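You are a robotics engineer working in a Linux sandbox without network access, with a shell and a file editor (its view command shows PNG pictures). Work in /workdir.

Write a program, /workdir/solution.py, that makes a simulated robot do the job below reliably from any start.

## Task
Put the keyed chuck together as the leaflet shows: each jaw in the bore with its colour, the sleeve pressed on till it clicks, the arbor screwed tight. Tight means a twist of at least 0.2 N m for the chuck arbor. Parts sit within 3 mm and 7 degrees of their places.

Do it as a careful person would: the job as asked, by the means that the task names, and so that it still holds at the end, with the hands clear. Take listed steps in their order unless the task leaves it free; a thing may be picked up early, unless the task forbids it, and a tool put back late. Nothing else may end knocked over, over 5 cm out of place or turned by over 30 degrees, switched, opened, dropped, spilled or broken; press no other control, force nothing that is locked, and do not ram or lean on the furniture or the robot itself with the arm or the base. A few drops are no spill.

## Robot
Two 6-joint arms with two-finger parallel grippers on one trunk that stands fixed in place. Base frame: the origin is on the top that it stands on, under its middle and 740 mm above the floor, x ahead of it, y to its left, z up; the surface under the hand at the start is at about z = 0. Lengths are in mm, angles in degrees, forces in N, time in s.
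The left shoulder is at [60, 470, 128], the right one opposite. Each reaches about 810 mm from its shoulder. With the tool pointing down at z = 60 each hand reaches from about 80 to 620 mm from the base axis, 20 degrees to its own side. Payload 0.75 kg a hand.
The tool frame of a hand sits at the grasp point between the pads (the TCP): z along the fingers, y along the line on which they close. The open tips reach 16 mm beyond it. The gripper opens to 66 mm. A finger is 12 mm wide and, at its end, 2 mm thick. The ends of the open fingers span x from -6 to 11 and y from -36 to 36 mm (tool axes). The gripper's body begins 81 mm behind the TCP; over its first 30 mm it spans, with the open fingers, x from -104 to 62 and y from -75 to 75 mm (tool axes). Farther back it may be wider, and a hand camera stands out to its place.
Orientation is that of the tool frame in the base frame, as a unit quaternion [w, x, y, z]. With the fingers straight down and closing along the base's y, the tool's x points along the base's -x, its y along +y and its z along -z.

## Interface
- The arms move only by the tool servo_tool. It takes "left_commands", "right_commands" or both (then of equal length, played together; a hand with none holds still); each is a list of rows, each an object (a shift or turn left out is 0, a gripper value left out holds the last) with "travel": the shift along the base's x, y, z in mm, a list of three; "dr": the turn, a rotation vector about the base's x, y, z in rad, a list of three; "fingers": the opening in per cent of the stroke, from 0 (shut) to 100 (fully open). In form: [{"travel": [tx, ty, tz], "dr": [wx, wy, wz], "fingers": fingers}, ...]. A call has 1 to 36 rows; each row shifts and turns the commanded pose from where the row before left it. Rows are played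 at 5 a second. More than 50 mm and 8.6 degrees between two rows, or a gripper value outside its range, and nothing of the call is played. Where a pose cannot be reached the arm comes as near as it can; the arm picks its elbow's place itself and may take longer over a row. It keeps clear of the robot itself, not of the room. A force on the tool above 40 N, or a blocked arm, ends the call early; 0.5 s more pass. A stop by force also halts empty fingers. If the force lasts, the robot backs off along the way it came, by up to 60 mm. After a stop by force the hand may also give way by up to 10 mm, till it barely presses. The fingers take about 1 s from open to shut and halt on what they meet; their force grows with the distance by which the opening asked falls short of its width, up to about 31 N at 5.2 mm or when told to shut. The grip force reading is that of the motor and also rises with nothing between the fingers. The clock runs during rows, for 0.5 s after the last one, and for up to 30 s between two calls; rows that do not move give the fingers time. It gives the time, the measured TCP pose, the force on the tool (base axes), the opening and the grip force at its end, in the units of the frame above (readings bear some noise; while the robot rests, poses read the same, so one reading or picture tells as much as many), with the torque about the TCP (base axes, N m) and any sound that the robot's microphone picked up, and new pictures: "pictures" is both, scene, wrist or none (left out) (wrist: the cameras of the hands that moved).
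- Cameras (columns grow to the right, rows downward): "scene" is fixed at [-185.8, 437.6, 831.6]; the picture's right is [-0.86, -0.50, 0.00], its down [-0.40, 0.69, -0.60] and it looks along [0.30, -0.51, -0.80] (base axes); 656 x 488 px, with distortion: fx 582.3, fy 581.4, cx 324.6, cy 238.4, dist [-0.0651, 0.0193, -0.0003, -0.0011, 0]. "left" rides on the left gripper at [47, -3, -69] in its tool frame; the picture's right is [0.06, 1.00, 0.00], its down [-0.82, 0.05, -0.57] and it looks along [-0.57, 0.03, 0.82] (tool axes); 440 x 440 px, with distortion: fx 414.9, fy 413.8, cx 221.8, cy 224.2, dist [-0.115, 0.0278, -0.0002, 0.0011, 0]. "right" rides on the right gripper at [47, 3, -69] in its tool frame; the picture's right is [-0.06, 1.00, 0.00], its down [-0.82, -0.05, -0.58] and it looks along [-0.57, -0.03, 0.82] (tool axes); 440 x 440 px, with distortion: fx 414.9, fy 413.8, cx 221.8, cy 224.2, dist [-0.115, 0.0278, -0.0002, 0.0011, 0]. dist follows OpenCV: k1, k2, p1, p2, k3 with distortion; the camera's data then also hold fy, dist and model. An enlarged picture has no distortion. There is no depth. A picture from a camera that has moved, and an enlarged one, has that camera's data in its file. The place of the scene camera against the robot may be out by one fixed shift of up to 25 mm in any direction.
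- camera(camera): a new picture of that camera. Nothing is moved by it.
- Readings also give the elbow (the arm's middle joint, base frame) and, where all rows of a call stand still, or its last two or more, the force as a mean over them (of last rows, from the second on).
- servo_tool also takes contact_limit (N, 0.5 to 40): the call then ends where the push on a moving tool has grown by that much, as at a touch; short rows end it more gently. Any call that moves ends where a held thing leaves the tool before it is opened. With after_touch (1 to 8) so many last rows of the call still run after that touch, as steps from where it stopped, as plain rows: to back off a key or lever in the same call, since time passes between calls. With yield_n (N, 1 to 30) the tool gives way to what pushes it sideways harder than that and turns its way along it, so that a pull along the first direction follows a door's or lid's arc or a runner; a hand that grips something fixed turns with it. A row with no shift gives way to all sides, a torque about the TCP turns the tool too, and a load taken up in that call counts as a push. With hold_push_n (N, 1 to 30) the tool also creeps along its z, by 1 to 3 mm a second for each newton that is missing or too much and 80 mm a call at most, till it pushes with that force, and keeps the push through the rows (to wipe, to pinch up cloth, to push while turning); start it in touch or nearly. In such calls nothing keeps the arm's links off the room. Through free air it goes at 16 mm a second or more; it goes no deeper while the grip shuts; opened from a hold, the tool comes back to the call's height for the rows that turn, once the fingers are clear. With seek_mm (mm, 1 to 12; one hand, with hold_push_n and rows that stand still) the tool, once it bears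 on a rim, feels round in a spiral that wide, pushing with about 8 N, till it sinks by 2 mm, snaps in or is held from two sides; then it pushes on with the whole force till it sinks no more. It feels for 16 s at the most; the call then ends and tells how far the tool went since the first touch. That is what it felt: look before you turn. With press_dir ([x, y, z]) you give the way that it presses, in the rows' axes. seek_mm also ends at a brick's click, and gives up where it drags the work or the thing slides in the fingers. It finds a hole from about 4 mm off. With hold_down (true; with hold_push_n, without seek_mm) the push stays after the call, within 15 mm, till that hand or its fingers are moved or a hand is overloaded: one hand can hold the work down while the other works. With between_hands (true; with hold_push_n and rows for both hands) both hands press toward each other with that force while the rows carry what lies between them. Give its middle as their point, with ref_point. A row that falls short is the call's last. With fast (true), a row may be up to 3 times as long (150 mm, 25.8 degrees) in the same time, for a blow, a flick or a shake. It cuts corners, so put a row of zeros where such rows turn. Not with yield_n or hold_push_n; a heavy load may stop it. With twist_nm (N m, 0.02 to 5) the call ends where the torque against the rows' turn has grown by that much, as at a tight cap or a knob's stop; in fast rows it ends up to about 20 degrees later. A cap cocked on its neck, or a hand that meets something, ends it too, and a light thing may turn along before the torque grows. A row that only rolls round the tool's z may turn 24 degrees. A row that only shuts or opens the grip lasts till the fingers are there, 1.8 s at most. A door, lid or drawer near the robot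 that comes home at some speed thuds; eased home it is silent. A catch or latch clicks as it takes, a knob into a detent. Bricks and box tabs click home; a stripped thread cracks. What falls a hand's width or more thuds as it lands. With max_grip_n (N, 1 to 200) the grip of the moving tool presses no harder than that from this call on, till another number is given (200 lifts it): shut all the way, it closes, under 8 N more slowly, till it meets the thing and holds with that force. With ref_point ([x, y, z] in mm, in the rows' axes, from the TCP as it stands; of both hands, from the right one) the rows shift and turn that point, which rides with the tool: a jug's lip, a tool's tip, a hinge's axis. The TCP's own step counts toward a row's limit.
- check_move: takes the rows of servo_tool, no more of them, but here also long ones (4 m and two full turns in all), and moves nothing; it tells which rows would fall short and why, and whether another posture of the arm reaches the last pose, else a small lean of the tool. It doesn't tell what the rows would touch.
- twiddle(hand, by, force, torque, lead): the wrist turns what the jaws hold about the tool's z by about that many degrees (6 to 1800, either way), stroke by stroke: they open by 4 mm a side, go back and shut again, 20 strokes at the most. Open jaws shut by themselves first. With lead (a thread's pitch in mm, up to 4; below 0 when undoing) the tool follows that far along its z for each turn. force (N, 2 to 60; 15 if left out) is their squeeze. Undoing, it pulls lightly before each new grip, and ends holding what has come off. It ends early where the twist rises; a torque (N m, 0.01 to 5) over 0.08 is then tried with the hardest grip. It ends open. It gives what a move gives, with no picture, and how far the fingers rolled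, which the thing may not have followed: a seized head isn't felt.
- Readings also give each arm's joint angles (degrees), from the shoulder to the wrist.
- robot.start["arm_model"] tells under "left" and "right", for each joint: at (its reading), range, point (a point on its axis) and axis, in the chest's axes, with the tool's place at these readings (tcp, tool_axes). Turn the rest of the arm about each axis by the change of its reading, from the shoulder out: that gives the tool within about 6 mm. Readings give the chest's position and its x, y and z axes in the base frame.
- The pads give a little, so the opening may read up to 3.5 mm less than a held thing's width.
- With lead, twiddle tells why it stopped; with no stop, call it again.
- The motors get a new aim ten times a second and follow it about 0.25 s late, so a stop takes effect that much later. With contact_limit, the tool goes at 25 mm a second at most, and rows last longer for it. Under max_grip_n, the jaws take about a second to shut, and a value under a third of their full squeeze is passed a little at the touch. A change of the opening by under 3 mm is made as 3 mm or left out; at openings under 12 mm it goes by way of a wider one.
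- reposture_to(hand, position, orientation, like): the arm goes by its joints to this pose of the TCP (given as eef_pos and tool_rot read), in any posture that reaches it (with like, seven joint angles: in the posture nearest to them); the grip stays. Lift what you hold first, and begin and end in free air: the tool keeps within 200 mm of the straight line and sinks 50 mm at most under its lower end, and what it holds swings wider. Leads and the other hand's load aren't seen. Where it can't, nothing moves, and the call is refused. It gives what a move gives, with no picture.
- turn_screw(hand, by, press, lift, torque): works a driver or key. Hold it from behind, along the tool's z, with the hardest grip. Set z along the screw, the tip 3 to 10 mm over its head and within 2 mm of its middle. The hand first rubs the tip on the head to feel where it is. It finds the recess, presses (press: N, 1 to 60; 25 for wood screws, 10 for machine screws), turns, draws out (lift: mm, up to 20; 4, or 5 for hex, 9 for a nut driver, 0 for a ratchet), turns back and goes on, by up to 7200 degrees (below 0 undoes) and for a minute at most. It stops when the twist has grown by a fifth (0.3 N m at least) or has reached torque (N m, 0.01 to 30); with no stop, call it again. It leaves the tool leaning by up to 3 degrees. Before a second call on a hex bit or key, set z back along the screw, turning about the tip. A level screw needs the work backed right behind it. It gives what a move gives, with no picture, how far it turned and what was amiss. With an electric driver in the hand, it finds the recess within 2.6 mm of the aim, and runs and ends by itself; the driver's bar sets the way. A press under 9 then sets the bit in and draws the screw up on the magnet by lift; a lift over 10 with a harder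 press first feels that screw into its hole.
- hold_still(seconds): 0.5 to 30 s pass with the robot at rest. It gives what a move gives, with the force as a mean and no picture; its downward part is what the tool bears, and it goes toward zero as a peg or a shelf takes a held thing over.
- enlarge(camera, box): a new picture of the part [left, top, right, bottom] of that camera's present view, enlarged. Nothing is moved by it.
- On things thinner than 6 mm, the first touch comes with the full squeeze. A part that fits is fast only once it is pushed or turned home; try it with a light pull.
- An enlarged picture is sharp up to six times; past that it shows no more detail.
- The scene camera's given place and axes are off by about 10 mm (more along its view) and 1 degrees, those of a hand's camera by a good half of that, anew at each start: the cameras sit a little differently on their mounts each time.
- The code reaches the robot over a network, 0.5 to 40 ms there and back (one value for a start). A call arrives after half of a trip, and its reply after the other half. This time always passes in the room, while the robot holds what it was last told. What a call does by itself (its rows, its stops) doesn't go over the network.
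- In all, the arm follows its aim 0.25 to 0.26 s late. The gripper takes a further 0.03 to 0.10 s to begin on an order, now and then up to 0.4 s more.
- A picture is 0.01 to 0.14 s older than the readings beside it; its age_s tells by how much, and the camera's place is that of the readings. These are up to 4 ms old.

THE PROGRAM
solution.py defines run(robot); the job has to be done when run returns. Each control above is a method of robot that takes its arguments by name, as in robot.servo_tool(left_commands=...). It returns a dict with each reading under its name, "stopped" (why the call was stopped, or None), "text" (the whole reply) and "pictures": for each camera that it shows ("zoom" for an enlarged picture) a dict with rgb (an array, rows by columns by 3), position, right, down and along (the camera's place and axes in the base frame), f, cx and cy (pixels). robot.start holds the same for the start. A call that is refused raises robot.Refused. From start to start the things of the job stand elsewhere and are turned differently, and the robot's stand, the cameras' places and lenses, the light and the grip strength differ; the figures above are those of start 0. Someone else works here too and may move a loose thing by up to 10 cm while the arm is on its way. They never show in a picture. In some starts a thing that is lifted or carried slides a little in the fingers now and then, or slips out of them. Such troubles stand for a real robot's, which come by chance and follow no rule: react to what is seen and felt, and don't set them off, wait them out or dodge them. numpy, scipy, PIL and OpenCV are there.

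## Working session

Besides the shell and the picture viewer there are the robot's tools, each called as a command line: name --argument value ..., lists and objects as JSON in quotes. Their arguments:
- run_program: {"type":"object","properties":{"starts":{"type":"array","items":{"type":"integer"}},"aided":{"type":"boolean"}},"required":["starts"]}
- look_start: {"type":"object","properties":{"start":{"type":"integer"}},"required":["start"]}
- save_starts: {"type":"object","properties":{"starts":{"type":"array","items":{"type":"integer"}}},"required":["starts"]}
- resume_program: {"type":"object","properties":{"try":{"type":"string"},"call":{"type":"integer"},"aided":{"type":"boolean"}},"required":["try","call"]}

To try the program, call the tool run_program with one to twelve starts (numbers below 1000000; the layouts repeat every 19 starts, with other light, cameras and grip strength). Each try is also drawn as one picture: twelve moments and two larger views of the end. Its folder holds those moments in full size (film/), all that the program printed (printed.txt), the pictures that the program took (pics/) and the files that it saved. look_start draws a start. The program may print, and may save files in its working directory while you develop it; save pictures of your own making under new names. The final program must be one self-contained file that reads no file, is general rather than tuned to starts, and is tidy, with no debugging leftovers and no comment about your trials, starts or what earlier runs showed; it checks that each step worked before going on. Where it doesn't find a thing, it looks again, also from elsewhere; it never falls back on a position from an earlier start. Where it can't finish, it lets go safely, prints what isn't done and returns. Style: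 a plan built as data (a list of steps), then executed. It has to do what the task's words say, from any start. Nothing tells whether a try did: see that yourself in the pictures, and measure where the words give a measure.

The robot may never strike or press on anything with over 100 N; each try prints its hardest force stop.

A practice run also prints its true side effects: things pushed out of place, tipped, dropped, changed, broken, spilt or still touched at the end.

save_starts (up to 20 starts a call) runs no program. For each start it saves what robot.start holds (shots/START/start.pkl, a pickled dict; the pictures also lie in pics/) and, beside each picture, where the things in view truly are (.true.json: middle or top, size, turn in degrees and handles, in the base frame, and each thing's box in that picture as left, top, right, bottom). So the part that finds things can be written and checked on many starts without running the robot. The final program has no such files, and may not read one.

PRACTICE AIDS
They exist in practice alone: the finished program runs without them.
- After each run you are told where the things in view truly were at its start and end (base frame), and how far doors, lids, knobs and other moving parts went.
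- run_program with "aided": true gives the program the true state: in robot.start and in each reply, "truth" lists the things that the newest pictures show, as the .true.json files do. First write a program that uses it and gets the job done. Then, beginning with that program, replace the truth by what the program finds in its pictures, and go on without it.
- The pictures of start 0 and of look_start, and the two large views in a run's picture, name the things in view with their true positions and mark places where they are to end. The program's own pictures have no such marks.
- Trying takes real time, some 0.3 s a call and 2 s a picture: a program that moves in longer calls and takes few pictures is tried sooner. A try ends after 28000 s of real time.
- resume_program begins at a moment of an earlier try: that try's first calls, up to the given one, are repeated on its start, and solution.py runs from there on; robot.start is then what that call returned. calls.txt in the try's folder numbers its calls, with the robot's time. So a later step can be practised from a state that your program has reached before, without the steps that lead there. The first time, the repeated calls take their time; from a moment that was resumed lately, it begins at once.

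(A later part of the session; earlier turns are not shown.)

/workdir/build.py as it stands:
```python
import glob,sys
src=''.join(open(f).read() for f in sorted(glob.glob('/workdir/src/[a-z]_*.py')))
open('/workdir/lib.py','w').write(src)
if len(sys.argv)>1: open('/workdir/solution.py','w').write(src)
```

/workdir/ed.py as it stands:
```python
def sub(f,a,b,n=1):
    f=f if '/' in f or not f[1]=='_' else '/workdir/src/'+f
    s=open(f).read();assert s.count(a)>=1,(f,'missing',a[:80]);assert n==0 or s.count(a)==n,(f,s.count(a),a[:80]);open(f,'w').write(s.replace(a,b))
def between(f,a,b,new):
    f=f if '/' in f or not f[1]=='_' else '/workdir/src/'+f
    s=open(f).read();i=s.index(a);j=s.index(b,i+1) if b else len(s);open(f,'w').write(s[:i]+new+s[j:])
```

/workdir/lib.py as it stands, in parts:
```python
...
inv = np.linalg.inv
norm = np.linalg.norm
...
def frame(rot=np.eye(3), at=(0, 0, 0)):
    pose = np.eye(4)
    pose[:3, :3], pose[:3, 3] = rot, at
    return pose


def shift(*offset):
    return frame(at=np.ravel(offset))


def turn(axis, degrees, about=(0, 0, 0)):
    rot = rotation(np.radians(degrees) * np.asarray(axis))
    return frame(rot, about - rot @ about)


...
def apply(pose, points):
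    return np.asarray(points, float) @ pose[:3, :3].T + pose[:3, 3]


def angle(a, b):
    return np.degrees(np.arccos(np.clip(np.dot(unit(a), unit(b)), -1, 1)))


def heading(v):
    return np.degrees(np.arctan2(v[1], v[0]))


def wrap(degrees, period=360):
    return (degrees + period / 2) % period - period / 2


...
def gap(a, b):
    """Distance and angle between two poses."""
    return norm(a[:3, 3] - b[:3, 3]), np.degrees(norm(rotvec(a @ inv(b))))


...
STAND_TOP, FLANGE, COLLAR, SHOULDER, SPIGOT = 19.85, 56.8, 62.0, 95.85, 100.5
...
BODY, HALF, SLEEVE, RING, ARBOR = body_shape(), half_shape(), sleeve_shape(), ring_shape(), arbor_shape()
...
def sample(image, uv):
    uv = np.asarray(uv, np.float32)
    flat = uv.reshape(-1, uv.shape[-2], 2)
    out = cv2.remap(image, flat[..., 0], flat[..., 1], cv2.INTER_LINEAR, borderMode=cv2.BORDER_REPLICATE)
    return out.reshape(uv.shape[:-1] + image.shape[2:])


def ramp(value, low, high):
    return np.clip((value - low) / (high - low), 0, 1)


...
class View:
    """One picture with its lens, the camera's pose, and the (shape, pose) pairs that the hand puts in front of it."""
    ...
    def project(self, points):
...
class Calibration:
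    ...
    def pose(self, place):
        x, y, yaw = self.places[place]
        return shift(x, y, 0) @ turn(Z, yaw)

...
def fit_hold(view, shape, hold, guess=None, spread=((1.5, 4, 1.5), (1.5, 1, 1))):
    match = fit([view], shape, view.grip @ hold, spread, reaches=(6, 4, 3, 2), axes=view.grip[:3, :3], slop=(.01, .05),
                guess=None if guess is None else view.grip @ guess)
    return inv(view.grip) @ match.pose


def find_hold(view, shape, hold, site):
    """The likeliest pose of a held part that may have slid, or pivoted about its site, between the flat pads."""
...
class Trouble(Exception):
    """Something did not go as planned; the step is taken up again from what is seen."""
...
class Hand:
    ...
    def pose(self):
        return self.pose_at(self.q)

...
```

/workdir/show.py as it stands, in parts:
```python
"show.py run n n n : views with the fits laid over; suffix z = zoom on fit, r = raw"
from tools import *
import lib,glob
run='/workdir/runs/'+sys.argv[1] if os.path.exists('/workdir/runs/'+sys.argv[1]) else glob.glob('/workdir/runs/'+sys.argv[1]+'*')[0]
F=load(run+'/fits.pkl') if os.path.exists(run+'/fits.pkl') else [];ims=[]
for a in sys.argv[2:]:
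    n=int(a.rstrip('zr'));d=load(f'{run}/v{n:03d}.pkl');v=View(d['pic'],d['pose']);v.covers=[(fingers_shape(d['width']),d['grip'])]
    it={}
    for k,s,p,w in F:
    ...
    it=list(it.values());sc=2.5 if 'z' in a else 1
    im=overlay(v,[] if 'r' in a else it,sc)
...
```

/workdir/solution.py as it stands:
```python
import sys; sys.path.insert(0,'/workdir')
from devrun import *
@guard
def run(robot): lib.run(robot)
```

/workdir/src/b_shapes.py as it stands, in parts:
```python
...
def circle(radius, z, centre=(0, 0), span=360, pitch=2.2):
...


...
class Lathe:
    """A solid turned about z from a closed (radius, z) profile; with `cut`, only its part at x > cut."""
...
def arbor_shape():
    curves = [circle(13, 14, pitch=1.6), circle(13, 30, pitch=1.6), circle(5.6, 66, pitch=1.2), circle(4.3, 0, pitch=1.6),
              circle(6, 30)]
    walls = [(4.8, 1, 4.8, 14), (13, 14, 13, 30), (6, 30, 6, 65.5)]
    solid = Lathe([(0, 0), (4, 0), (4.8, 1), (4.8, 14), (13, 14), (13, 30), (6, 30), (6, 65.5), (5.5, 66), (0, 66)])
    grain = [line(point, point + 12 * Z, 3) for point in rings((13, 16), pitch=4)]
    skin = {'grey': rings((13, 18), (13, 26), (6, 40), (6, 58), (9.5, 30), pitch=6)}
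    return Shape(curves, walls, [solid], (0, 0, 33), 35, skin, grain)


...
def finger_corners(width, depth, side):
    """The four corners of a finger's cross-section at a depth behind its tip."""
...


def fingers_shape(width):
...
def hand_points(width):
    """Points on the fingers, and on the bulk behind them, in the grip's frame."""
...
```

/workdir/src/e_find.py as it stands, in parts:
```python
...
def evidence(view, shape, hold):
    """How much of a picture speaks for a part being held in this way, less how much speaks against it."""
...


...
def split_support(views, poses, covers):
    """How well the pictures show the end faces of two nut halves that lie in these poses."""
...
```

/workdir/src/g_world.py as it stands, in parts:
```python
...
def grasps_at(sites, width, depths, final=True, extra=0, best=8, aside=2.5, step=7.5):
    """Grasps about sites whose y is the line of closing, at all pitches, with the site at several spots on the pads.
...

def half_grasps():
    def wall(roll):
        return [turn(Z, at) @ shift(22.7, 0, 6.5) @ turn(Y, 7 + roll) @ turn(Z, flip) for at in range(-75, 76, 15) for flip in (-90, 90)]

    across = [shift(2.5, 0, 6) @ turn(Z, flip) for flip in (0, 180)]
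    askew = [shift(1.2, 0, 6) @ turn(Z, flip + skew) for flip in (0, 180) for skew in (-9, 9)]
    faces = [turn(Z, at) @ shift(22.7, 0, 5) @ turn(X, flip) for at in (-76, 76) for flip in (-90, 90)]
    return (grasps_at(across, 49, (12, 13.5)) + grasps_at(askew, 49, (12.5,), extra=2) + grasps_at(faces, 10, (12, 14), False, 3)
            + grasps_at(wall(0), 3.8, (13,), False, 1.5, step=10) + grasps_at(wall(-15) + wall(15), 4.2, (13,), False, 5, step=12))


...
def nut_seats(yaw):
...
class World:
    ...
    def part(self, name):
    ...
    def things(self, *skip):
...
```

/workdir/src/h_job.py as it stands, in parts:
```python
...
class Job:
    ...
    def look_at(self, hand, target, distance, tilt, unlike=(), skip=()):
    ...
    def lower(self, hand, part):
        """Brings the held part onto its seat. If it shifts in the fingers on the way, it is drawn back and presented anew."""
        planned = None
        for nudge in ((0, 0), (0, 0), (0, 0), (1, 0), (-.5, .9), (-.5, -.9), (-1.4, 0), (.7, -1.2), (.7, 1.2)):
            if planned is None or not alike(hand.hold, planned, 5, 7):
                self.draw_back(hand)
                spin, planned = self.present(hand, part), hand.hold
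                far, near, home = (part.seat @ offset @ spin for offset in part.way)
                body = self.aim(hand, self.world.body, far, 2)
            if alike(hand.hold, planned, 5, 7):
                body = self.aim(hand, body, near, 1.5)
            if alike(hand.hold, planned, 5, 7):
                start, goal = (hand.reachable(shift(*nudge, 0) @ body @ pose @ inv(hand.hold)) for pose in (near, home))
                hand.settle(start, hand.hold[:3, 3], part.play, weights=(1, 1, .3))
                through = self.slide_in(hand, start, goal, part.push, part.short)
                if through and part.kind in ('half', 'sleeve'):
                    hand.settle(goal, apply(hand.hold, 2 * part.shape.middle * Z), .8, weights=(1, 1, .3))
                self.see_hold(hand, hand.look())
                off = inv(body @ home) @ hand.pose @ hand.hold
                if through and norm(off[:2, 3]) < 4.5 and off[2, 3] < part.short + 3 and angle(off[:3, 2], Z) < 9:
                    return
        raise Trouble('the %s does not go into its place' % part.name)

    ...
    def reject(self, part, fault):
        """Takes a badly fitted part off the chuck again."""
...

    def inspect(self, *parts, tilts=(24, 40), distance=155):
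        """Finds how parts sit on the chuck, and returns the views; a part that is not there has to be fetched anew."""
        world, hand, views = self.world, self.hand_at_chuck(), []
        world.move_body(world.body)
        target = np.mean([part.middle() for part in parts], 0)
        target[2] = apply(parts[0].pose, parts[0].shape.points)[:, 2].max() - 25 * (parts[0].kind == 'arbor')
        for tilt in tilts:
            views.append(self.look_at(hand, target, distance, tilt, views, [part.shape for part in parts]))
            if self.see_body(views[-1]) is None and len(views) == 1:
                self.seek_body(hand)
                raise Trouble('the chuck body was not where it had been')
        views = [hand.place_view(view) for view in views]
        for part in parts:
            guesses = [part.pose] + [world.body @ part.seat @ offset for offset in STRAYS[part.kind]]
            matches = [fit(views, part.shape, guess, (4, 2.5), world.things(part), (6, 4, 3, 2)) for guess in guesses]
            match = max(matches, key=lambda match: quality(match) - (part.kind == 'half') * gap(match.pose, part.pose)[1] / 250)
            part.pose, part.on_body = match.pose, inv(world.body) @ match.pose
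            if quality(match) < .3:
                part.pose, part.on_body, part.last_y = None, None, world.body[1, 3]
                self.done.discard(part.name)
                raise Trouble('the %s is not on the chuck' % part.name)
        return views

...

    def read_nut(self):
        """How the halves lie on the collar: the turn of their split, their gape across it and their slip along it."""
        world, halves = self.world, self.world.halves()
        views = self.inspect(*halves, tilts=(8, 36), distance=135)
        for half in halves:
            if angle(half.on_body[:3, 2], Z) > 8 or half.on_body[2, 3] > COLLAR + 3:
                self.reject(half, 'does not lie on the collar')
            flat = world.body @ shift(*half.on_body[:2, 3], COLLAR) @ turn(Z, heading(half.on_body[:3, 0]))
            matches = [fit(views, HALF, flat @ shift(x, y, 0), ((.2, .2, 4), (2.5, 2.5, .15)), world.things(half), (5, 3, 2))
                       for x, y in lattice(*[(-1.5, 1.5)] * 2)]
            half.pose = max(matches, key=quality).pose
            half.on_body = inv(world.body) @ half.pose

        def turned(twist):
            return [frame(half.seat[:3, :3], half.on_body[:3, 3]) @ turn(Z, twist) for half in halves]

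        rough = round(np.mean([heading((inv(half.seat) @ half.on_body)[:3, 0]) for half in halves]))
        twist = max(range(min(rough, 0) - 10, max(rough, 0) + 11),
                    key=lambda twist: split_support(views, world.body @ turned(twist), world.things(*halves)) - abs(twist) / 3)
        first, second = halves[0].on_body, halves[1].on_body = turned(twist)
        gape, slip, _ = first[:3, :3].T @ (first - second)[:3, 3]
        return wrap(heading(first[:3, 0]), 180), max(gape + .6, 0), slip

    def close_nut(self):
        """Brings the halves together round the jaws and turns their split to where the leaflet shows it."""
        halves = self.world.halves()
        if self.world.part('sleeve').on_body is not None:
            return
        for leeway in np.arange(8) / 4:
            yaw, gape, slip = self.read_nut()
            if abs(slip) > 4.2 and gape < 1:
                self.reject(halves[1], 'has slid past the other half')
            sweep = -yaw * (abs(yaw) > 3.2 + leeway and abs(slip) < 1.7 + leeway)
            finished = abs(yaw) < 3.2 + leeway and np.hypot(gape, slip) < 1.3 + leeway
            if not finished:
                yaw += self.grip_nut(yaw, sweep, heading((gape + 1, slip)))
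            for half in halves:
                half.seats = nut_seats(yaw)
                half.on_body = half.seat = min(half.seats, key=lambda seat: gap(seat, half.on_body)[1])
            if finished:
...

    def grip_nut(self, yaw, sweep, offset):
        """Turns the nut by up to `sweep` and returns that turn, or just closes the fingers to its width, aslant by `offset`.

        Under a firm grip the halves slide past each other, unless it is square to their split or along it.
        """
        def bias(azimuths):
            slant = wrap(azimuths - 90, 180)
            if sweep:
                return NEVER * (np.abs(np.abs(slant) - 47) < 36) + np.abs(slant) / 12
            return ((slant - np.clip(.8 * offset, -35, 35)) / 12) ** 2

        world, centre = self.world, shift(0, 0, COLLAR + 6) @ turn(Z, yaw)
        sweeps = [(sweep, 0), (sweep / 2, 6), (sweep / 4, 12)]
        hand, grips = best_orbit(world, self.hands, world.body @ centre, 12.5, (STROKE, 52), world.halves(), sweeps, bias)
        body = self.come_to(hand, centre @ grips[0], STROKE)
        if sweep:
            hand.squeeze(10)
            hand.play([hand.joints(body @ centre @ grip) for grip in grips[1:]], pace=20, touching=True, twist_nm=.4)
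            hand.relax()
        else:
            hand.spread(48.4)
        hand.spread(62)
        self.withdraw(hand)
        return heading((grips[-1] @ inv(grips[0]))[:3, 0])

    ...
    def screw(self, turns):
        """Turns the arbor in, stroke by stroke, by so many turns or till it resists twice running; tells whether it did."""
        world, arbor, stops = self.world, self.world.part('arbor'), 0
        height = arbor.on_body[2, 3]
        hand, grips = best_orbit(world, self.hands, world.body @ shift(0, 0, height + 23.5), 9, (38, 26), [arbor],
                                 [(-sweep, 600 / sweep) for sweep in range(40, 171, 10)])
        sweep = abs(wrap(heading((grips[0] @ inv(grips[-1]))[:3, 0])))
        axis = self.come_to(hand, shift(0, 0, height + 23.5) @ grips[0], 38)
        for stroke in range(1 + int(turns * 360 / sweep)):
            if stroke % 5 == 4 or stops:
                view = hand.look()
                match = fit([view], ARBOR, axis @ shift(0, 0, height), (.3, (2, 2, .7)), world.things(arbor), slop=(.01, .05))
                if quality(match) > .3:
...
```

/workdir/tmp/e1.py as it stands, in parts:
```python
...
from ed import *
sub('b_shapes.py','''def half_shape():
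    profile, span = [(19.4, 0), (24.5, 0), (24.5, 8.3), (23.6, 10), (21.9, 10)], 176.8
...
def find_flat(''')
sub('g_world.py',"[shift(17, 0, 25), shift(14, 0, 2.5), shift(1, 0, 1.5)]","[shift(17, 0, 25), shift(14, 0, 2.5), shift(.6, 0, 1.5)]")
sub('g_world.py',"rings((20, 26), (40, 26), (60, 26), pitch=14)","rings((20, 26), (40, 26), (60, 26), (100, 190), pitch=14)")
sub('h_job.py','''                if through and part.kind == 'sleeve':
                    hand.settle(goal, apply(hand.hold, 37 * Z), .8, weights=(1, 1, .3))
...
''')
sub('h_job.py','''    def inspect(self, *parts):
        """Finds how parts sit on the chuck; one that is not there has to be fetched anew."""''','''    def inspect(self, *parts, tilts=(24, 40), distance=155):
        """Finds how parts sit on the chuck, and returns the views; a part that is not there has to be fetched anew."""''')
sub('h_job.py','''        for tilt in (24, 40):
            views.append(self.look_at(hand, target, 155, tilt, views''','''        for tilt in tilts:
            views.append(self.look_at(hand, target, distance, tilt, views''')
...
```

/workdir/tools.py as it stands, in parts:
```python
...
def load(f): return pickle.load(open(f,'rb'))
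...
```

```bash
cd /workdir; for n in 13 15; do d=runs/049_start$n; echo == $n; grep -B14 -A6 'TROUBLE the fingers did not close properly on the arbor' $d/out.txt | grep -v 'fit see_body' | cut -c1-170; done; echo == 18;  awk '/STEP arbor/{f=1} f' runs/049_start18/out.txt | grep -v 'fit see_body' | grep -B32 -A6 'TROUBLE the arbor is not' | cut -c1-170
```

```text
== 13
[599 1305s]    squeezed 25.00 33.20 [167.4   3.6 120. ] lean25@33 y-58 q [  71.   42.   49.   16.  108. -141.]
[602 1315s]    settle [-0.9  0.1 -0.3] -> [-0.9  0.1 -0.3] 0.1deg in 0
[603 1316s]    squeezed 24.50 33.00 [168.5   4.4 120.3] lean25@33 y-57 q [  71.   42.   49.   15.  108. -141.]
[607 1327s]    settle [ 1.  -0.6 -1.6] -> [-0.2 -0.5 -0.1] 0.5deg in 1
[608 1328s]    squeezed 24.80 32.90 [168.4   4.3 119.9] lean25@33 y-57 q [  71.   42.   49.   15.  107. -141.]
[612 1338s]    fit screw ARBOR v[154] sh0.70 p0.93 n147 d[0.3 0.2 0. ] r[-0.1 -0.2 -0. ]
[612 1338s]    settle [0.7 0.5 0.2] -> [0.7 0.5 0.2] 0.4deg in 0
[613 1339s]    squeezed 25.00 32.60 [167.7   3.8 119.3] lean25@33 y-57 q [  71.   43.   49.   15.  108. -141.]
[616 1352s]    settle [-0.6 -1.   0.8] -> [-0.6 -1.   0.8] 0.3deg in 0
[617 1353s]    squeezed 24.20 32.80 [169.8   5.  119.2] lean25@32 y-58 q [  71.   43.   49.   15.  108. -141.]
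[621 1366s]    settle [-0.5  0.4 -2. ] -> [-0.5 -0.8  0.1] 0.6deg in 1
[622 1368s]    squeezed 24.50 33.10 [169.5   4.7 119.2] lean25@31 y-58 q [  71.   42.   50.   16.  107. -141.]
[625 1381s]    settle [-0.  -0.3  1.6] -> [-0.  -0.3  1.6] 0.3deg in 0
[626 1382s]    squeezed 29.50 33.10 [167.8   4.6 117.1] lean25@32 y-58 q [  71.   42.   50.   16.  107. -141.]
[626 1382s] TROUBLE the fingers did not close properly on the arbor
[626 1382s] recover cpu287
[629 1384s] STEP tightening of the arbor real1229
[629 1384s] CHECKPOINT 629
[629 1384s] tighten_arbor cpu287
[629 1384s] inspect arbor cpu287
[629 1384s] hand_at_chuck cpu287
== 15
[534 1150s]    squeezed 24.50 31.60 [138.   -3.2 121. ] lean40@21 y111 q [ 69.  44.  51.  29. 111.  51.]
[538 1164s]    settle [0.8 0.5 3.4] -> [0.5 0.7 1. ] 0.3deg in 1
[539 1165s]    squeezed 24.20 32.10 [136.   -4.1 118.9] lean40@21 y111 q [ 69.  45.  51.  29. 110.  51.]
[543 1177s]    settle [-0.1 -0.3 -4.7] -> [ 0.1 -0.6  1. ] 0.6deg in 1
[544 1178s]    squeezed 24.20 32.60 [137.1  -3.6 118.6] lean40@21 y111 q [ 69.  44.  52.  29. 110.  51.]
[547 1191s]    settle [0.7 1.2 0.7] -> [0.7 1.2 0.7] 0.6deg in 0
[548 1192s]    squeezed 24.20 31.60 [135.5  -4.2 118.4] lean40@22 y111 q [ 69.  45.  51.  29. 110.  51.]
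[551 1204s]    settle [ 0.2 -0.2 -1. ] -> [ 0.2 -0.2 -1. ] 0.3deg in 0
[552 1206s]    squeezed 24.20 32.20 [136.9  -3.9 119.9] lean40@21 y111 q [ 69.  44.  52.  29. 110.  51.]
[556 1218s]    fit screw ARBOR v[142] sh0.52 p0.77 n161 d[-0.1  0.2  0.1] r[-0.1  0.1 -0. ]
[556 1218s]    settle [0.3 1.  1.3] -> [0.3 1.  1.3] 0.2deg in 0
[557 1219s]    squeezed 26.00 31.60 [135.5  -3.4 118.2] lean40@21 y111 q [ 69.  44.  52.  29. 110.  51.]
[561 1234s]    settle [ 0.6 -0.2 -2.9] -> [ 0.6 -0.1  1.8] 0.3deg in 1
[562 1235s]    squeezed 29.80 32.00 [137.3  -3.9 116.3] lean40@21 y111 q [ 69.  44.  52.  29. 109.  51.]
[562 1235s] TROUBLE the fingers did not close properly on the arbor
[562 1235s] recover cpu252
[565 1237s] STEP tightening of the arbor real1157
[565 1237s] CHECKPOINT 565
[565 1237s] tighten_arbor cpu252
[565 1237s] inspect arbor cpu252
[565 1237s] hand_at_chuck cpu252
== 18
[399 871s]    fit fit_hold ARBOR v[127] sh0.33 p0.98 n166 d[ 0.3 -0.   0.4] r[-0.1 -0.7 -0. ]
[399 871s]    fit fit_hold ARBOR v[127] sh0.62 p0.95 n115 d[-0.1 -0.2  1. ] r[ 0.  -0.3 -0. ]
[399 871s]    fit fit_hold ARBOR v[127] sh0.43 p0.95 n67 d[0.2 0.  0.2] r[-0.  -0.1 -0. ]
[399 871s]    fit fit_hold ARBOR v[127] sh0.60 p0.94 n79 d[-0.  0.  0.] r[ 0. -0. -0.]
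[405 881s]    settle [ 0.9  0.3 -1.8] -> [-0.2  0.6 -0.5] 0.8deg in 6
[407 884s]    slide_in True [ 0.5 -0.7  0.4] 0.3deg
[408 884s]    fit fit_hold ARBOR v[128] sh0.59 p0.92 n72 d[0.1 0.1 0.2] r[-0.1 -0.2 -0. ]
[408 884s]    fit fit_hold ARBOR v[128] sh0.35 p0.97 n124 d[-0.   0.1  0.5] r[0.  0.6 0. ]
[408 884s]    fit fit_hold ARBOR v[128] sh0.56 p0.93 n66 d[-0.1  0.  -0.7] r[-0.  -0.5  0. ]
[408 884s]    fit fit_hold ARBOR v[128] sh0.59 p0.92 n73 d[-0.   0.   0.1] r[ 0.  0. -0.]
[408 884s]    fit fit_hold ARBOR v[128] sh0.59 p0.92 n73 d[ 0.1  0.  -1.1] r[ 0. -0. -0.]
[408 884s]    fit fit_hold ARBOR v[128] sh0.61 p0.95 n116 d[ 0.8 -0.3 -1.3] r[-0.1 -1.3 -0. ]
[408 884s]    fit fit_hold ARBOR v[128] sh0.60 p0.94 n79 d[0.4 0.  0.3] r[-0.  -0.2 -0. ]
[408 884s]    fit fit_hold ARBOR v[128] sh0.39 p0.90 n66 d[-0.3 -0.  -0.7] r[ 0.   0.2 -0. ]
[408 884s]    fit fit_hold ARBOR v[128] sh0.34 p0.98 n162 d[-0.   0.   0.8] r[-0.1 -0.9 -0. ]
[408 884s]    fit fit_hold ARBOR v[128] sh0.23 p0.95 n119 d[ 0.2 -0.   1.1] r[-0.1 -1.  -0. ]
[408 884s]    fit fit_hold ARBOR v[128] sh0.43 p0.95 n67 d[0.2 0.1 0.3] r[-0.  -0.1 -0. ]
[408 884s]    fit fit_hold ARBOR v[128] sh0.37 p0.98 n149 d[0.  0.1 0.2] r[-0.1 -0.  -0. ]
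[408 884s]    fit fit_hold ARBOR v[128] sh0.39 p0.98 n142 d[0.  0.1 1.7] r[0.1 0.4 0. ]
[408 884s]    fit fit_hold ARBOR v[128] sh0.60 p0.94 n79 d[0. 0. 0.] r[ 0. -0. -0.]
[408 884s] let_go right cpu253
[409 887s]   !!  heard: thud
[410 889s] seated arbor cpu253
[410 889s] inspect arbor cpu253
[410 889s] hand_at_chuck cpu253
[415 898s]    fit inspect ARBOR v[129, 130] sh0.17 p0.96 n356 d[ 1.1 -0.8  0.3] r[-3.8 -2.9  0. ]
[415 898s]    fit inspect ARBOR v[129, 130] sh0.17 p0.96 n356 d[ 1.1 -0.8  0.3] r[-3.8 -2.9  0. ]
[415 898s]    fit inspect ARBOR v[129, 130] sh0.09 p0.97 n355 d[ 0.8 -0.7  0.3] r[-2.5  0.3  0. ]
[415 898s]    fit inspect ARBOR v[129, 130] sh0.09 p0.96 n355 d[0.1 0.1 2. ] r[ 1.8  0.8 -0. ]
[415 898s]    fit inspect ARBOR v[129, 130] sh0.09 p0.95 n355 d[0.1 0.  0.7] r[-0.6  1.2 -0. ]
[415 898s]    fit inspect ARBOR v[129, 130] sh0.10 p0.96 n356 d[0.3 0.2 1.2] r[0.6 0.9 0. ]
[415 898s]    fit inspect ARBOR v[129, 130] sh0.09 p0.96 n356 d[0.1 0.5 0.2] r[-0.6  0.9  0. ]
[415 898s] TROUBLE the arbor is not on the chuck
[415 898s] recover cpu255
[417 900s] STEP arbor real883
[417 900s] CHECKPOINT 417
[417 900s] install  cpu256
[417 900s] fetch arbor cpu256
[417 900s] locate arbor cpu256
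```

```bash
cd /workdir; awk '/STEP arbor/{f=1} f' runs/049_start18/out.txt | grep -v 'fit see_body\|fit fit_hold\|cpu' | head -32 | cut -c1-170; python show.py 049_start18 123 124 125 126 127 128r
```

```text
[379 827s] STEP arbor real820
[379 827s] CHECKPOINT 379
[383 836s]    found ARBOR 0.68 [ 211. -200.   39.] t32;
[383 836s]    MOVE 1.6 right [ 216.7 -200.1   37.5] lean2@178 y88 w 26 rest None from [ 228.8 -200.6   10.9] t32@178 x2
[386 847s]    fit pick ARBOR v[123] sh0.61 p0.83 n161 d[ 0.1 -0.7 -0. ] r[-0.1  0.4 -0.1]
[387 849s]    settle [ 0.1 -0.1 -0.8] -> [ 0.1 -0.1 -0.8] 0.2deg in 0
[388 851s]    settle [0.5 0.  0.1] -> [0.5 0.  0.1] 0.2deg in 0
[389 852s]    squeezed 24.30 32.50 [ 216.6 -201.    37.2] lean2@175 y88 q [ 61.   3. 126.  -4.  50.  66.]
[395 867s]    settle [0.4 0.2 3.9] -> [ 0.2 -0.3  0.5] 0.1deg in 1
[398 871s]    settle [ 0.5  0.  -2.9] -> [ 0.8  0.3 -1.8] 0.3deg in 1
[405 881s]    settle [ 0.9  0.3 -1.8] -> [-0.2  0.6 -0.5] 0.8deg in 6
[407 884s]    slide_in True [ 0.5 -0.7  0.4] 0.3deg
[409 887s]   !!  heard: thud
[415 898s]    fit inspect ARBOR v[129, 130] sh0.17 p0.96 n356 d[ 1.1 -0.8  0.3] r[-3.8 -2.9  0. ]
[415 898s]    fit inspect ARBOR v[129, 130] sh0.17 p0.96 n356 d[ 1.1 -0.8  0.3] r[-3.8 -2.9  0. ]
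[415 898s]    fit inspect ARBOR v[129, 130] sh0.09 p0.97 n355 d[ 0.8 -0.7  0.3] r[-2.5  0.3  0. ]
[415 898s]    fit inspect ARBOR v[129, 130] sh0.09 p0.96 n355 d[0.1 0.1 2. ] r[ 1.8  0.8 -0. ]
[415 898s]    fit inspect ARBOR v[129, 130] sh0.09 p0.95 n355 d[0.1 0.  0.7] r[-0.6  1.2 -0. ]
[415 898s]    fit inspect ARBOR v[129, 130] sh0.10 p0.96 n356 d[0.3 0.2 1.2] r[0.6 0.9 0. ]
[415 898s]    fit inspect ARBOR v[129, 130] sh0.09 p0.96 n356 d[0.1 0.5 0.2] r[-0.6  0.9  0. ]
[415 898s] TROUBLE the arbor is not on the chuck
[417 900s] STEP arbor real883
[417 900s] CHECKPOINT 417
[435 922s]    found ARBOR 0.73 [195. -19.  19.] t67; 0.30 [ 315. -109.   21.] t93; 0.26 [315.  25.  27.] t77;
[439 938s]    found ARBOR 0.71 [195. -19.  19.] t67;
[439 938s]    MOVE 5.0 right [205.7 -20.   23. ] lean9@-84 y90 w 26 rest None from [225.7 -17.5   6.4] t67@-176 x-6
[442 946s]    fit pick ARBOR v[142] sh0.58 p0.98 n142 d[-0.1 -0.2 -0.6] r[ 0.  -0.3  0.1]
[444 949s]    settle [-1.7  1.4 -0.3] -> [ 0.9 -0.  -0.6] 0.7deg in 1
[445 951s]    settle [ 0.1 -0.1  0.9] -> [ 0.1 -0.1  0.9] 0.3deg in 0
[446 952s]    squeezed 24.60 33.00 [206.  -20.5  21.6] lean9@-88 y89 q [71. 26. 94.  3. 51. 70.]
[451 966s]    settle [ 1.  -0.5 -0.5] -> [ 1.  -0.5 -0.5] 0.4deg in 0
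[453 970s]    settle [-0.7  0.2  1.1] -> [-0.7  0.2  1.1] 0.3deg in 0
```

View /workdir/tmp/a.png

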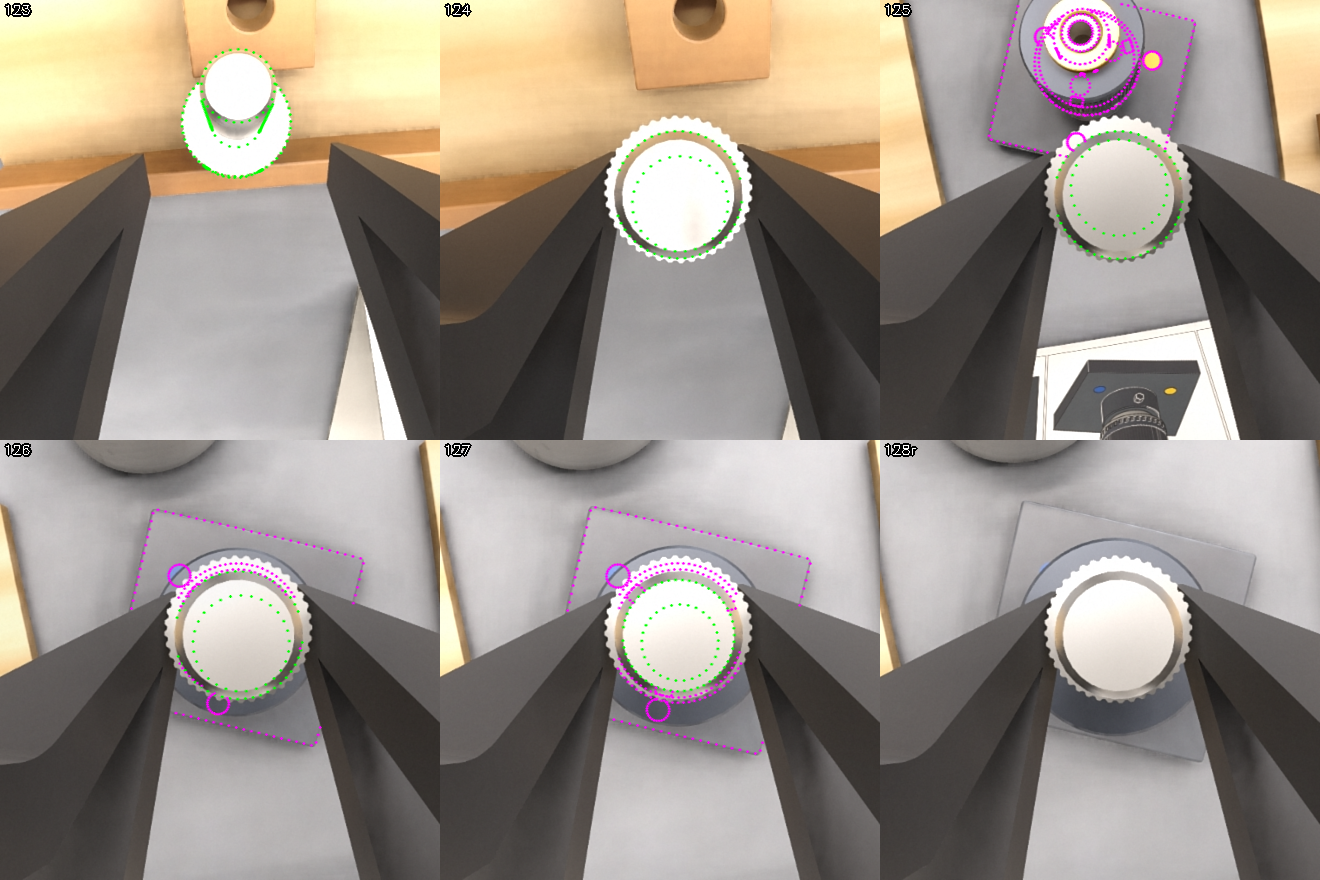

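```bash
cd /workdir; cat > tmp/q.py <<'EOF'
import sys; sys.path.insert(0,'/workdir')
from tools import *
run='/workdir/runs/049_start18';F=load(run+'/fits.pkl')
for n in range(123,129):
    d=load(f'{run}/v{n:03d}.pkl');v=View(d['pic'],d['pose']);v.covers=[(fingers_shape(d['width']),d['grip'])];v.grip=d['grip']
    T=[t for t in d['truth'] if 'arbor' in t['name']];B=[t for t in d['truth'] if 'body' in t['name']]
    H=[inv(d['grip'])@d['pose']@p for k,s,p,w in F if k==n and s=='ARBOR']
    print(n,'grip',d['grip'][:3,3].round(1),'true',T and T[0]['centre'],T and T[0]['tilt'],B and B[0]['centre'])
    for h in (H[0],H[-1]): print('    ',apply(h,(0,0,22)).round(1),round(heading(h[[2,0],2]),1),'ev',round(evidence(v,ARBOR,h),1),'mid',apply(d['grip']@h,(0,0,33)).round(1))
EOF
python tmp/q.py
```

```text
123 grip [ 216.  -201.    68.2] true [211.0, -200.0, 39.0] 32 [142.0, 23.0, 50.0]
     [ 0.4  0.3 38.8] 150.1 ev 22.8 mid [ 211.2 -200.6   38.7]
     [ 0.4  0.3 38.8] 150.1 ev 22.8 mid [ 211.2 -200.6   38.7]
124 grip [ 216.3 -202.2   58.1] true [211.0, -202.0, 60.0] 32 [142.0, 23.0, 50.0]
     [-0.7 -0.3  8.2] 149.7 ev 12.9 mid [ 211.4 -202.3   59.2]
     [-6.7 -0.2 16.7] 150.4 ev 25.0 mid [ 217.9 -202.6   51. ]
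125 grip [212.5  24.7 201.3] true [207.0, 25.0, 205.0] 1 [142.0, 23.0, 50.0]
     [-6.7 -0.2 16.5] 150.4 ev 23.4 mid [210.2  24.9 194.7]
     [-6.9 -0.2 16.3] 147.4 ev 24.4 mid [209.9  24.9 194.7]
126 grip [144.9  23.3 154. ] true [140.0, 23.0, 158.0] 1 [142.0, 23.0, 50.0]
     [-6.7 -0.1 16.5] 150.3 ev 22.4 mid [142.5  23.5 147.4]
     [-6.7 -0.1 16.4] 150.2 ev 22.6 mid [142.5  23.5 147.5]
127 grip [144.1  22.9 144.6] true [139.0, 22.0, 149.0] 1 [142.0, 23.0, 50.0]
     [-6.7 -0.1 16.5] 150.2 ev 21.7 mid [141.7  23.1 138. ]
     [-13.2  -0.1  27. ] 150.3 ev 22.4 mid [142.1  23.1 125.6]
128 grip [144.3  24.1 133.6] true [139.0, 24.0, 138.0] 1 [142.0, 23.0, 50.0]
     [-6.7 -0.1 16.5] 150.2 ev 20.3 mid [141.9  24.3 127. ]
     [-13.2  -0.1  27. ] 150.1 ev 22.4 mid [142.3  24.3 114.6]
```

```bash
cd /workdir; cat > tmp/q.py <<'EOF'
import sys; sys.path.insert(0,'/workdir')
from tools import *
run='/workdir/runs/049_start18';F=load(run+'/fits.pkl')
def radii(run,n,h=None):
    F=load(run+'/fits.pkl');d=load(f'{run}/v{n:03d}.pkl');v=View(d['pic'],d['pose'])
    P=d['pose']@[p for k,s,p,w in F if k==n and s=='ARBOR'][0] if h is None else d['grip']@h
    out=[]
    for z,rs in((66,np.arange(4,7,.05)),(30,np.arange(11,15,.1))):
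        a=np.radians(np.arange(0,360,3));pts=np.stack([np.outer(rs,np.cos(a)),np.outer(rs,np.sin(a)),np.full((len(rs),len(a)),z)],-1)
        t=sample(v.tone,v.project(apply(P,pts))).mean(2);g=np.abs(np.gradient(t,axis=0))
        out.append([np.round([rs[np.argmax(g[:,k:k+10].mean(1)*m)] for k in range(0,120,15)],2) for m in((rs<5.6,rs>5.6) if z==66 else (1,))])
    print(n,norm(apply(P,66*Z)-d['pose'][:3,3]).round(1),*out,sep='\n  ');return inv(d['grip'])@P
h=radii(run,124);radii(run,126,h)
EOF
python tmp/q.py; grep -h "MOVE.*w 26 " runs/04[689]*/out.txt | cut -c1-150 | head -30
```

```text
124
  38.2
  [array([5.3 , 5.  , 4.75, 4.7 , 4.9 , 5.25, 5.55, 5.55]), array([6.  , 5.7 , 6.6 , 6.8 , 5.7 , 6.95, 6.25, 6.25])]
  [array([12.2, 11.7, 13. , 13. , 12.9, 13. , 11.7, 12.1])]
126
  38.2
  [array([5.3 , 5.05, 4.75, 4.7 , 4.9 , 5.2 , 5.5 , 5.55]), array([6.15, 5.75, 6.5 , 6.75, 5.7 , 6.95, 6.95, 6.25])]
  [array([12.4, 11.9, 12.9, 13. , 14.4, 12.8, 13.1, 12.1])]
[614 1221s]    MOVE 3.3 right [ 195.  -346.6   18.6] lean46@-29 y-119 w 26 rest None from [ 170.8 -333.    13.3] t91@-29 x57
[656 1295s]    MOVE 3.4 right [ 173.4 -312.8   18.5] lean46@-40 y-130 w 26 rest None from [ 152.2 -294.9   13.2] t91@-40 x42
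[403 890s]    MOVE 3.4 right [ 226.3 -328.6   18.6] lean46@-60 y-150 w 26 rest None from [ 212.5 -304.5   13.6] t91@-60 x27
[383 814s]    MOVE 3.3 right [ 281.2 -314.    18.6] lean45@-91 y179 w 26 rest None from [ 281.4 -286.3   13.1] t90@-91 x180
[346 724s]    MOVE 8.6 right [  58.4 -317.    25.1] lean28@35 y-12 w 26 rest None from [  48.3 -342.1   12.3] t88@77 x-77
[392 797s]    MOVE 1.7 right [ 202.6 -181.4   37.8] lean2@18 y-72 w 26 rest None from [ 191.4 -184.9   11.1] t32@18 x-161
[496 1033s]    MOVE 11.3 right [  44.9 -309.2   24.4] lean45@37 y148 w 26 rest None from [  25.7 -331.4   12. ] t87@57 x-149
[425 901s]    MOVE 8.8 right [ 144.  -331.    33.7] lean30@-35 y-165 w 26 rest None from [ 132.7 -305.9   22.1] t90@-75 x12
[463 990s]    MOVE 8.8 right [ 119.  -257.9   32.9] lean25@65 y-3 w 26 rest None from [ 115.7 -281.8   22.2] t91@87 x146
[375 802s]    MOVE 5.3 right [ 215.6 -297.6   20.9] lean19@83 y-7 w 26 rest None from [ 212.5 -322.1   12.1] t87@83 x-154
[395 844s]    MOVE 24.0 right [  22.2 -204.5   20.6] lean34@-4 y86 w 26 rest [ 198.6 -326.5   12.8] t90@150 x-30 from [  39.3 -205.7   18.1] t101@176 
[415 890s]    MOVE 9.3 right [ 179.5 -315.2   21. ] lean25@127 y60 w 26 rest None from [ 198.5 -327.9   12.9] t90@150 x92
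[697 1507s]    MOVE 6.1 right [  34.4 -321.7   22.1] lean47@39 y-61 w 26 rest None from [  10.7 -336.9   13.1] t91@29 x40
[487 1021s]    MOVE 3.7 right [ 163.  -321.7   19.2] lean39@1 y-89 w 26 rest None from [ 136.  -322.    13.4] t91@1 x90
[471 1004s]    MOVE 3.3 right [ 259.8 -265.9   18.6] lean45@-90 y180 w 26 rest None from [ 259.8 -238.2   12.8] t90@-90 x1
[919 2107s]    MOVE 7.1 right [ 179.1 -271.9   31.9] lean25@102 y33 w 26 rest None from [ 192.1 -294.9   22.3] t91@123 x-166
[419 884s]    MOVE 3.2 right [ 195.6 -345.1   18.7] lean46@-30 y-120 w 26 rest None from [ 171.6 -331.    13.6] t91@-30 x-114
[426 892s]    MOVE 3.4 right [ 307.9 -254.8   18.6] lean46@-90 y180 w 26 rest None from [ 308.1 -227.    13.4] t91@-90 x-8
[463 985s]    MOVE 7.8 right [ 150.5 -355.5   23. ] lean39@-2 y-105 w 26 rest None from [ 124.1 -350.5   12.9] t90@-15 x75
[383 836s]    MOVE 1.6 right [ 216.7 -200.1   37.5] lean2@178 y88 w 26 rest None from [ 228.8 -200.6   10.9] t32@178 x2
[439 938s]    MOVE 5.0 right [205.7 -20.   23. ] lean9@-84 y90 w 26 rest None from [225.7 -17.5   6.4] t67@-176 x-6
```

```bash
cd /workdir; cat > tmp/e2.py <<'EOF'
import sys; sys.path.insert(0,'/workdir')
from ed import *
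sub('b_shapes.py','''    curves = [circle(13, 14, pitch=1.6), circle(13, 30, pitch=1.6), circle(5.6, 66, pitch=1.2), circle(4.3, 0, pitch=1.6),
              circle(6, 30)]
    walls = [(4.8, 1, 4.8, 14), (13, 14, 13, 30), (6, 30, 6, 65.5)]
    solid = Lathe([(0, 0), (4, 0), (4.8, 1), (4.8, 14), (13, 14), (13, 30), (6, 30), (6, 65.5), (5.5, 66), (0, 66)])''',
'''    curves = [circle(13, 14, pitch=1.6), circle(13, 30, pitch=1.6), circle(5.2, 66, pitch=1.3), circle(6, 65.2, pitch=1.3),
              circle(4.3, 0, pitch=1.6), circle(6, 30)]
    walls = [(4.8, 1, 4.8, 14), (13, 14, 13, 30), (6, 30, 6, 65.2)]
    solid = Lathe([(0, 0), (4, 0), (4.8, 1), (4.8, 14), (13, 14), (13, 30), (6, 30), (6, 65.2), (5.2, 66), (0, 66)])''')
EOF
python tmp/e2.py; python build.py; cat > an29.py <<'EOF'
"replay of see_hold for a kind of part, against the truth"
from tools import *
import lib
kind,tn,site=sys.argv[1],sys.argv[2],eval(sys.argv[3]);shape=getattr(lib,kind)
for run in sorted(glob.glob('runs/'+sys.argv[4]+'*')):
    F=load(run+'/fits.pkl');ns=sorted({k for k,s,p,w in F if s==kind and w=='fit_hold'});last=-9;line_=''
    for n in ns:
        d=load(f'{run}/v{n:03d}.pkl');v=View(d['pic'],d['pose']);v.covers=[(fingers_shape(d['width']),d['grip'])];v.grip=d['grip']
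        if n>last+1: first=hold=[inv(d['grip'])@d['pose']@p for k,s,p,w in F if k==n and s==kind and w=='fit_hold'][0];line_+=' |'
        last=n
        h,f=fit_hold(v,shape,first,hold),find_hold(v,shape,hold,site);c,r=evidence(v,shape,h),evidence(v,shape,f)
        hold=h;line_+=f' {c:.0f}/{r:.0f}'+(f'({gap(h@shift(site),f@shift(site))[0]:.0f}mm,{angle(h[:3,2],f[:3,2]):.0f}d)' if r>1.1*c+2 else '')
    print(run[5:],line_,flush=True)
EOF
time python an29.py ARBOR arbor '(0,0,22)' '04[69]'
```

```text
046_start1  | 33/33 30/30 | 36/36 | 35/36 37/38 37/41 34/36 33/34
046_start2  | 43/44 40/42 | 36/37 41/42 40/41 43/43 42/43
046_start3  | 43/48 33/34 | 40/39 33/33 40/41 39/39 44/44
046_start4  | 36/37 36/36 34/33 34/34 31/31
046_start5  | 35/35 33/33 32/33 33/32 10/33(0mm,1d)
046_start6  | 53/53 61/61 59/59 62/62 54/54
049_start13  | 3/36(5mm,0d) 2/26(5mm,0d) | 26/26 35/36 37/37 39/40 35/35
049_start14  | 31/36(1mm,2d) 53/53 53/53 52/52 53/53
049_start15  | 40/42 41/44 | 40/40 37/37 42/42 41/41 39/39
049_start16  | 39/41 34/34 | 35/35 38/39 42/42 43/43 42/42
049_start17  | 35/35 31/31 27/27 28/27 10/12
049_start18  | 36/36 31/31 32/34 33/33 33/33 | 32/32 40/39 43/43 35/36 34/34
real	1m35.695s
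user	1m34.312s
sys	0m0.689s
```

```bash
cd /workdir; cat > tmp/e3.py <<'EOF'
import sys; sys.path.insert(0,'/workdir')
from ed import *
sub('h_job.py','''    def inspect(self, *parts, tilts=(24, 40), distance=155):''','''    def inspect(self, *parts):''')
sub('h_job.py','''        for tilt in tilts:
            views.append(self.look_at(hand, target, distance, tilt, views''','''        for tilt in (24, 40):
            views.append(self.look_at(hand, target, 155, tilt, views''')
between('h_job.py','    def read_nut(self):','    def grip_nut','''    def read_nut(self):
        """How the halves lie on the collar: the turn of their split, their gape across it and their slip along it.

        The split of a closed nut hardly shows, so it counts as turned off its seat only if two ways of seeing it agree.
        """
        world, halves = self.world, self.world.halves()
        views = self.inspect(*halves)
        for half in halves:
            if angle(half.on_body[:3, 2], Z) > 8 or half.on_body[2, 3] > COLLAR + 3:
                self.reject(half, 'does not lie on the collar')
        square = np.array([frame(half.seat[:3, :3], half.on_body[:3, 3]) for half in halves])
        by_fit = np.mean([heading((inv(half.seat) @ half.on_body)[:3, 0]) for half in halves])
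        by_ends = max(round(by_fit) + np.arange(-14, 15),
                      key=lambda twist: split_support(views, world.body @ square @ turn(Z, twist), world.things(*halves)))
        first, second = square @ turn(Z, (by_fit + by_ends) / 2 * (abs(by_fit - by_ends) < 2.8))
        gape, slip, _ = first[:3, :3].T @ (first - second)[:3, 3]
        return wrap(heading(first[:3, 0]), 180), max(gape, 0), slip

    def close_nut(self):
        """Brings the halves together round the jaws and turns their split to where the leaflet shows it."""
        halves = self.world.halves()
        if self.world.part('sleeve').on_body is not None:
            return
        for leeway in np.arange(8) / 4:
            yaw, gape, slip = self.read_nut()
            if abs(slip) > 4.2 and gape < 1:
                self.reject(halves[1], 'has slid past the other half')
            finished = abs(yaw) < 3.6 + leeway and np.hypot(gape, slip) < 1.2 + leeway
            if not finished:
                sweep = -yaw * (abs(yaw) >= 3.6 + leeway and abs(slip) < 1.7 + leeway)
                yaw += self.grip_nut(yaw, sweep, heading((gape + 1, slip)))
            for half in halves:
                half.seats = nut_seats(yaw)
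                half.on_body = half.seat = min(half.seats, key=lambda seat: gap(seat, half.on_body)[1])
            if finished:
                return
        raise Trouble('the nut does not close')

''')
sub('h_job.py','height + 23.5','height + 25',0)
sub('g_world.py','''def half_grasps():''','''def overhang(grip):
    """How far the fingers stand out beyond the end faces of a nut half, with the grip at this pose in the half's frame."""
    points = apply(grip, hand_points(48)[0])
    return -points[points[:, 2] < 12, 0].min(initial=0)


def half_grasps():''')
sub('g_world.py','''    across = [shift(2.5, 0, 6) @ turn(Z, flip) for flip in (0, 180)]
''','''    across = [shift(3, 0, 6) @ turn(Z, flip) for flip in (0, 180)]
''')
sub('g_world.py','''    return (grasps_at(across, 49, (12, 13.5)) + grasps_at(askew, 49, (12.5,), extra=2) + grasps_at(faces, 10, (12, 14), False, 3)
            + grasps_at(wall(0)''','''    final = grasps_at(across, 49, (12, 13.5), aside=2) + grasps_at(askew, 49, (12.5,), extra=1)
    return ([grasp._replace(cost=grasp.cost + 3 * ramp(overhang(grasp.pose), 2, 9)) for grasp in final] + grasps_at(faces, 10, (12, 14), False, 3)
            + grasps_at(wall(0)''')
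sub('h_job.py','''                far, near, home = (part.seat @ offset @ spin for offset in part.way)
''','''                far, near, home = (part.seat @ offset @ spin for offset in part.way)
                if part.kind == 'half' and any(half.on_body is not None for half in self.world.halves()):
                    home = home @ shift(max(overhang(inv(planned)) / 2 - 1, 0), 0, 0)
''')
EOF
python tmp/e3.py; python build.py; cat > tmp/q.py <<'EOF'
import sys; sys.path.insert(0,'/workdir')
from tools import *
G=[g for g in half_grasps() if g.final and g.pose[2,2]<-.7]
G.sort(key=lambda g:g.cost)
for g in G[:14]+G[-3:]: print(round(g.cost,2),round(overhang(g.pose),1),apply(g.pose,(0,0,12)).round(1),g.pose[:3,2].round(2),g.pose[:3,0].round(2))
EOF
python tmp/q.py; cat pp
```

```text
0.5 1.3 [5.  0.  5.7] [-0.13  0.   -0.99] [-0.99  0.    0.13]
0.51 3.1 [3. 0. 6.] [-0.26  0.   -0.97] [-0.97  0.    0.26]
0.54 3.3 [3. 0. 6.] [-0.13  0.   -0.99] [-0.99  0.    0.13]
0.55 1.1 [4.9 0.  5.5] [-0.26  0.   -0.97] [-0.97  0.    0.26]
0.57 1.6 [5. 0. 6.] [ 0.  0. -1.] [-1.  0.  0.]
0.57 1.9 [ 5. -0.  6.] [ 0.  0. -1.] [ 1. -0.  0.]
0.73 1.5 [4.8 0.  5.2] [-0.38  0.   -0.92] [-0.92  0.    0.38]
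0.74 3.6 [3. 0. 6.] [ 0.  0. -1.] [-1.  0.  0.]
0.77 1.6 [ 5.  -0.   5.7] [-0.13  0.   -0.99] [ 0.99 -0.   -0.13]
0.81 3.3 [3. 0. 6.] [-0.38  0.   -0.92] [-0.92  0.    0.38]
0.89 3.9 [3. 0. 6.] [ 0.  0. -1.] [ 1. -0.  0.]
0.95 3.6 [3. 0. 6.] [-0.13  0.   -0.99] [ 0.99 -0.   -0.13]
1.04 1.8 [4.7 0.  5. ] [-0.5   0.   -0.87] [-0.87  0.    0.5 ]
1.09 1.2 [ 4.9 -0.   5.5] [-0.26  0.   -0.97] [ 0.97 -0.   -0.26]
7.75 19.4 [2.6 0.2 8.1] [ 0.7   0.11 -0.71] [-0.7  -0.11 -0.71]
7.75 10.7 [-0.2  0.2  8.1] [-0.7   0.11 -0.71] [ 0.7  -0.11 -0.71]
7.75 10.7 [-0.2 -0.2  8.1] [-0.7  -0.11 -0.71] [ 0.7   0.11 -0.71]
#!/bin/bash
export OMP_NUM_THREADS=1 OPENBLAS_NUM_THREADS=1
python plan19.py $1 ${2:-0 1 2 3 4 5 6 7 8} > tmp/p1.txt 2>&1 &  python plan19.py $1 ${3:-9 10 11 12 14 15 16 17 18} > tmp/p2.txt 2>&1; wait; cat tmp/p1.txt tmp/p2.txt
```

```bash
cd /workdir; cat > tmp/e4.py <<'EOF'
import sys; sys.path.insert(0,'/workdir')
from ed import *
sub('g_world.py','''    points = apply(grip, hand_points(48)[0])
    return -points[points[:, 2] < 12, 0].min(initial=0)
''','''    pads = np.vstack([finger_corners(48, depth, side)[::2] for depth in (0, 5, 10) for side in (1, -1)])
    return -apply(grip, pads)[:, 0].min()
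''')
sub('g_world.py',"3 * ramp(overhang(grasp.pose), 2, 9)","3 * ramp(overhang(grasp.pose), 3.5, 9)")
EOF
python tmp/e4.py; python build.py; python tmp/q.py | sed -n '1,6p;15,17p'; time ./pp 'first nut half' | cut -c1-170
```

```text
0.05 3.1 [3. 0. 6.] [-0.26  0.   -0.97] [-0.97  0.    0.26]
0.07 3.6 [3. 0. 6.] [-0.13  0.   -0.99] [-0.99  0.    0.13]
0.23 3.3 [3. 0. 6.] [-0.38  0.   -0.92] [-0.92  0.    0.38]
0.5 1.6 [5.  0.  5.7] [-0.13  0.   -0.99] [-0.99  0.    0.13]
0.54 3.5 [3. 0. 6.] [-0.5   0.   -0.87] [-0.87  0.    0.5 ]
0.55 1.1 [4.9 0.  5.5] [-0.26  0.   -0.97] [-0.97  0.    0.26]
7.75 10.7 [2.6 0.2 8.1] [ 0.7   0.11 -0.71] [-0.7  -0.11 -0.71]
7.75 10.4 [-0.2  0.2  8.1] [-0.7   0.11 -0.71] [ 0.7  -0.11 -0.71]
7.75 10.4 [-0.2 -0.2  8.1] [-0.7  -0.11 -0.71] [ 0.7   0.11 -0.71]
Traceback (most recent call last):
  File "/workdir/plan19.py", line 25, in <module>
    for n in map(int,sys.argv[2:]):
             ~~~^^^^^^^^^^^^^^^^^^
ValueError: invalid literal for int() with base 10: 'nut'
Traceback (most recent call last):
  File "/workdir/plan19.py", line 25, in <module>
    for n in map(int,sys.argv[2:]):
             ~~~^^^^^^^^^^^^^^^^^^
ValueError: invalid literal for int() with base 10: 'nut'
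real	0m0.760s
user	0m1.324s
sys	0m0.124s
```

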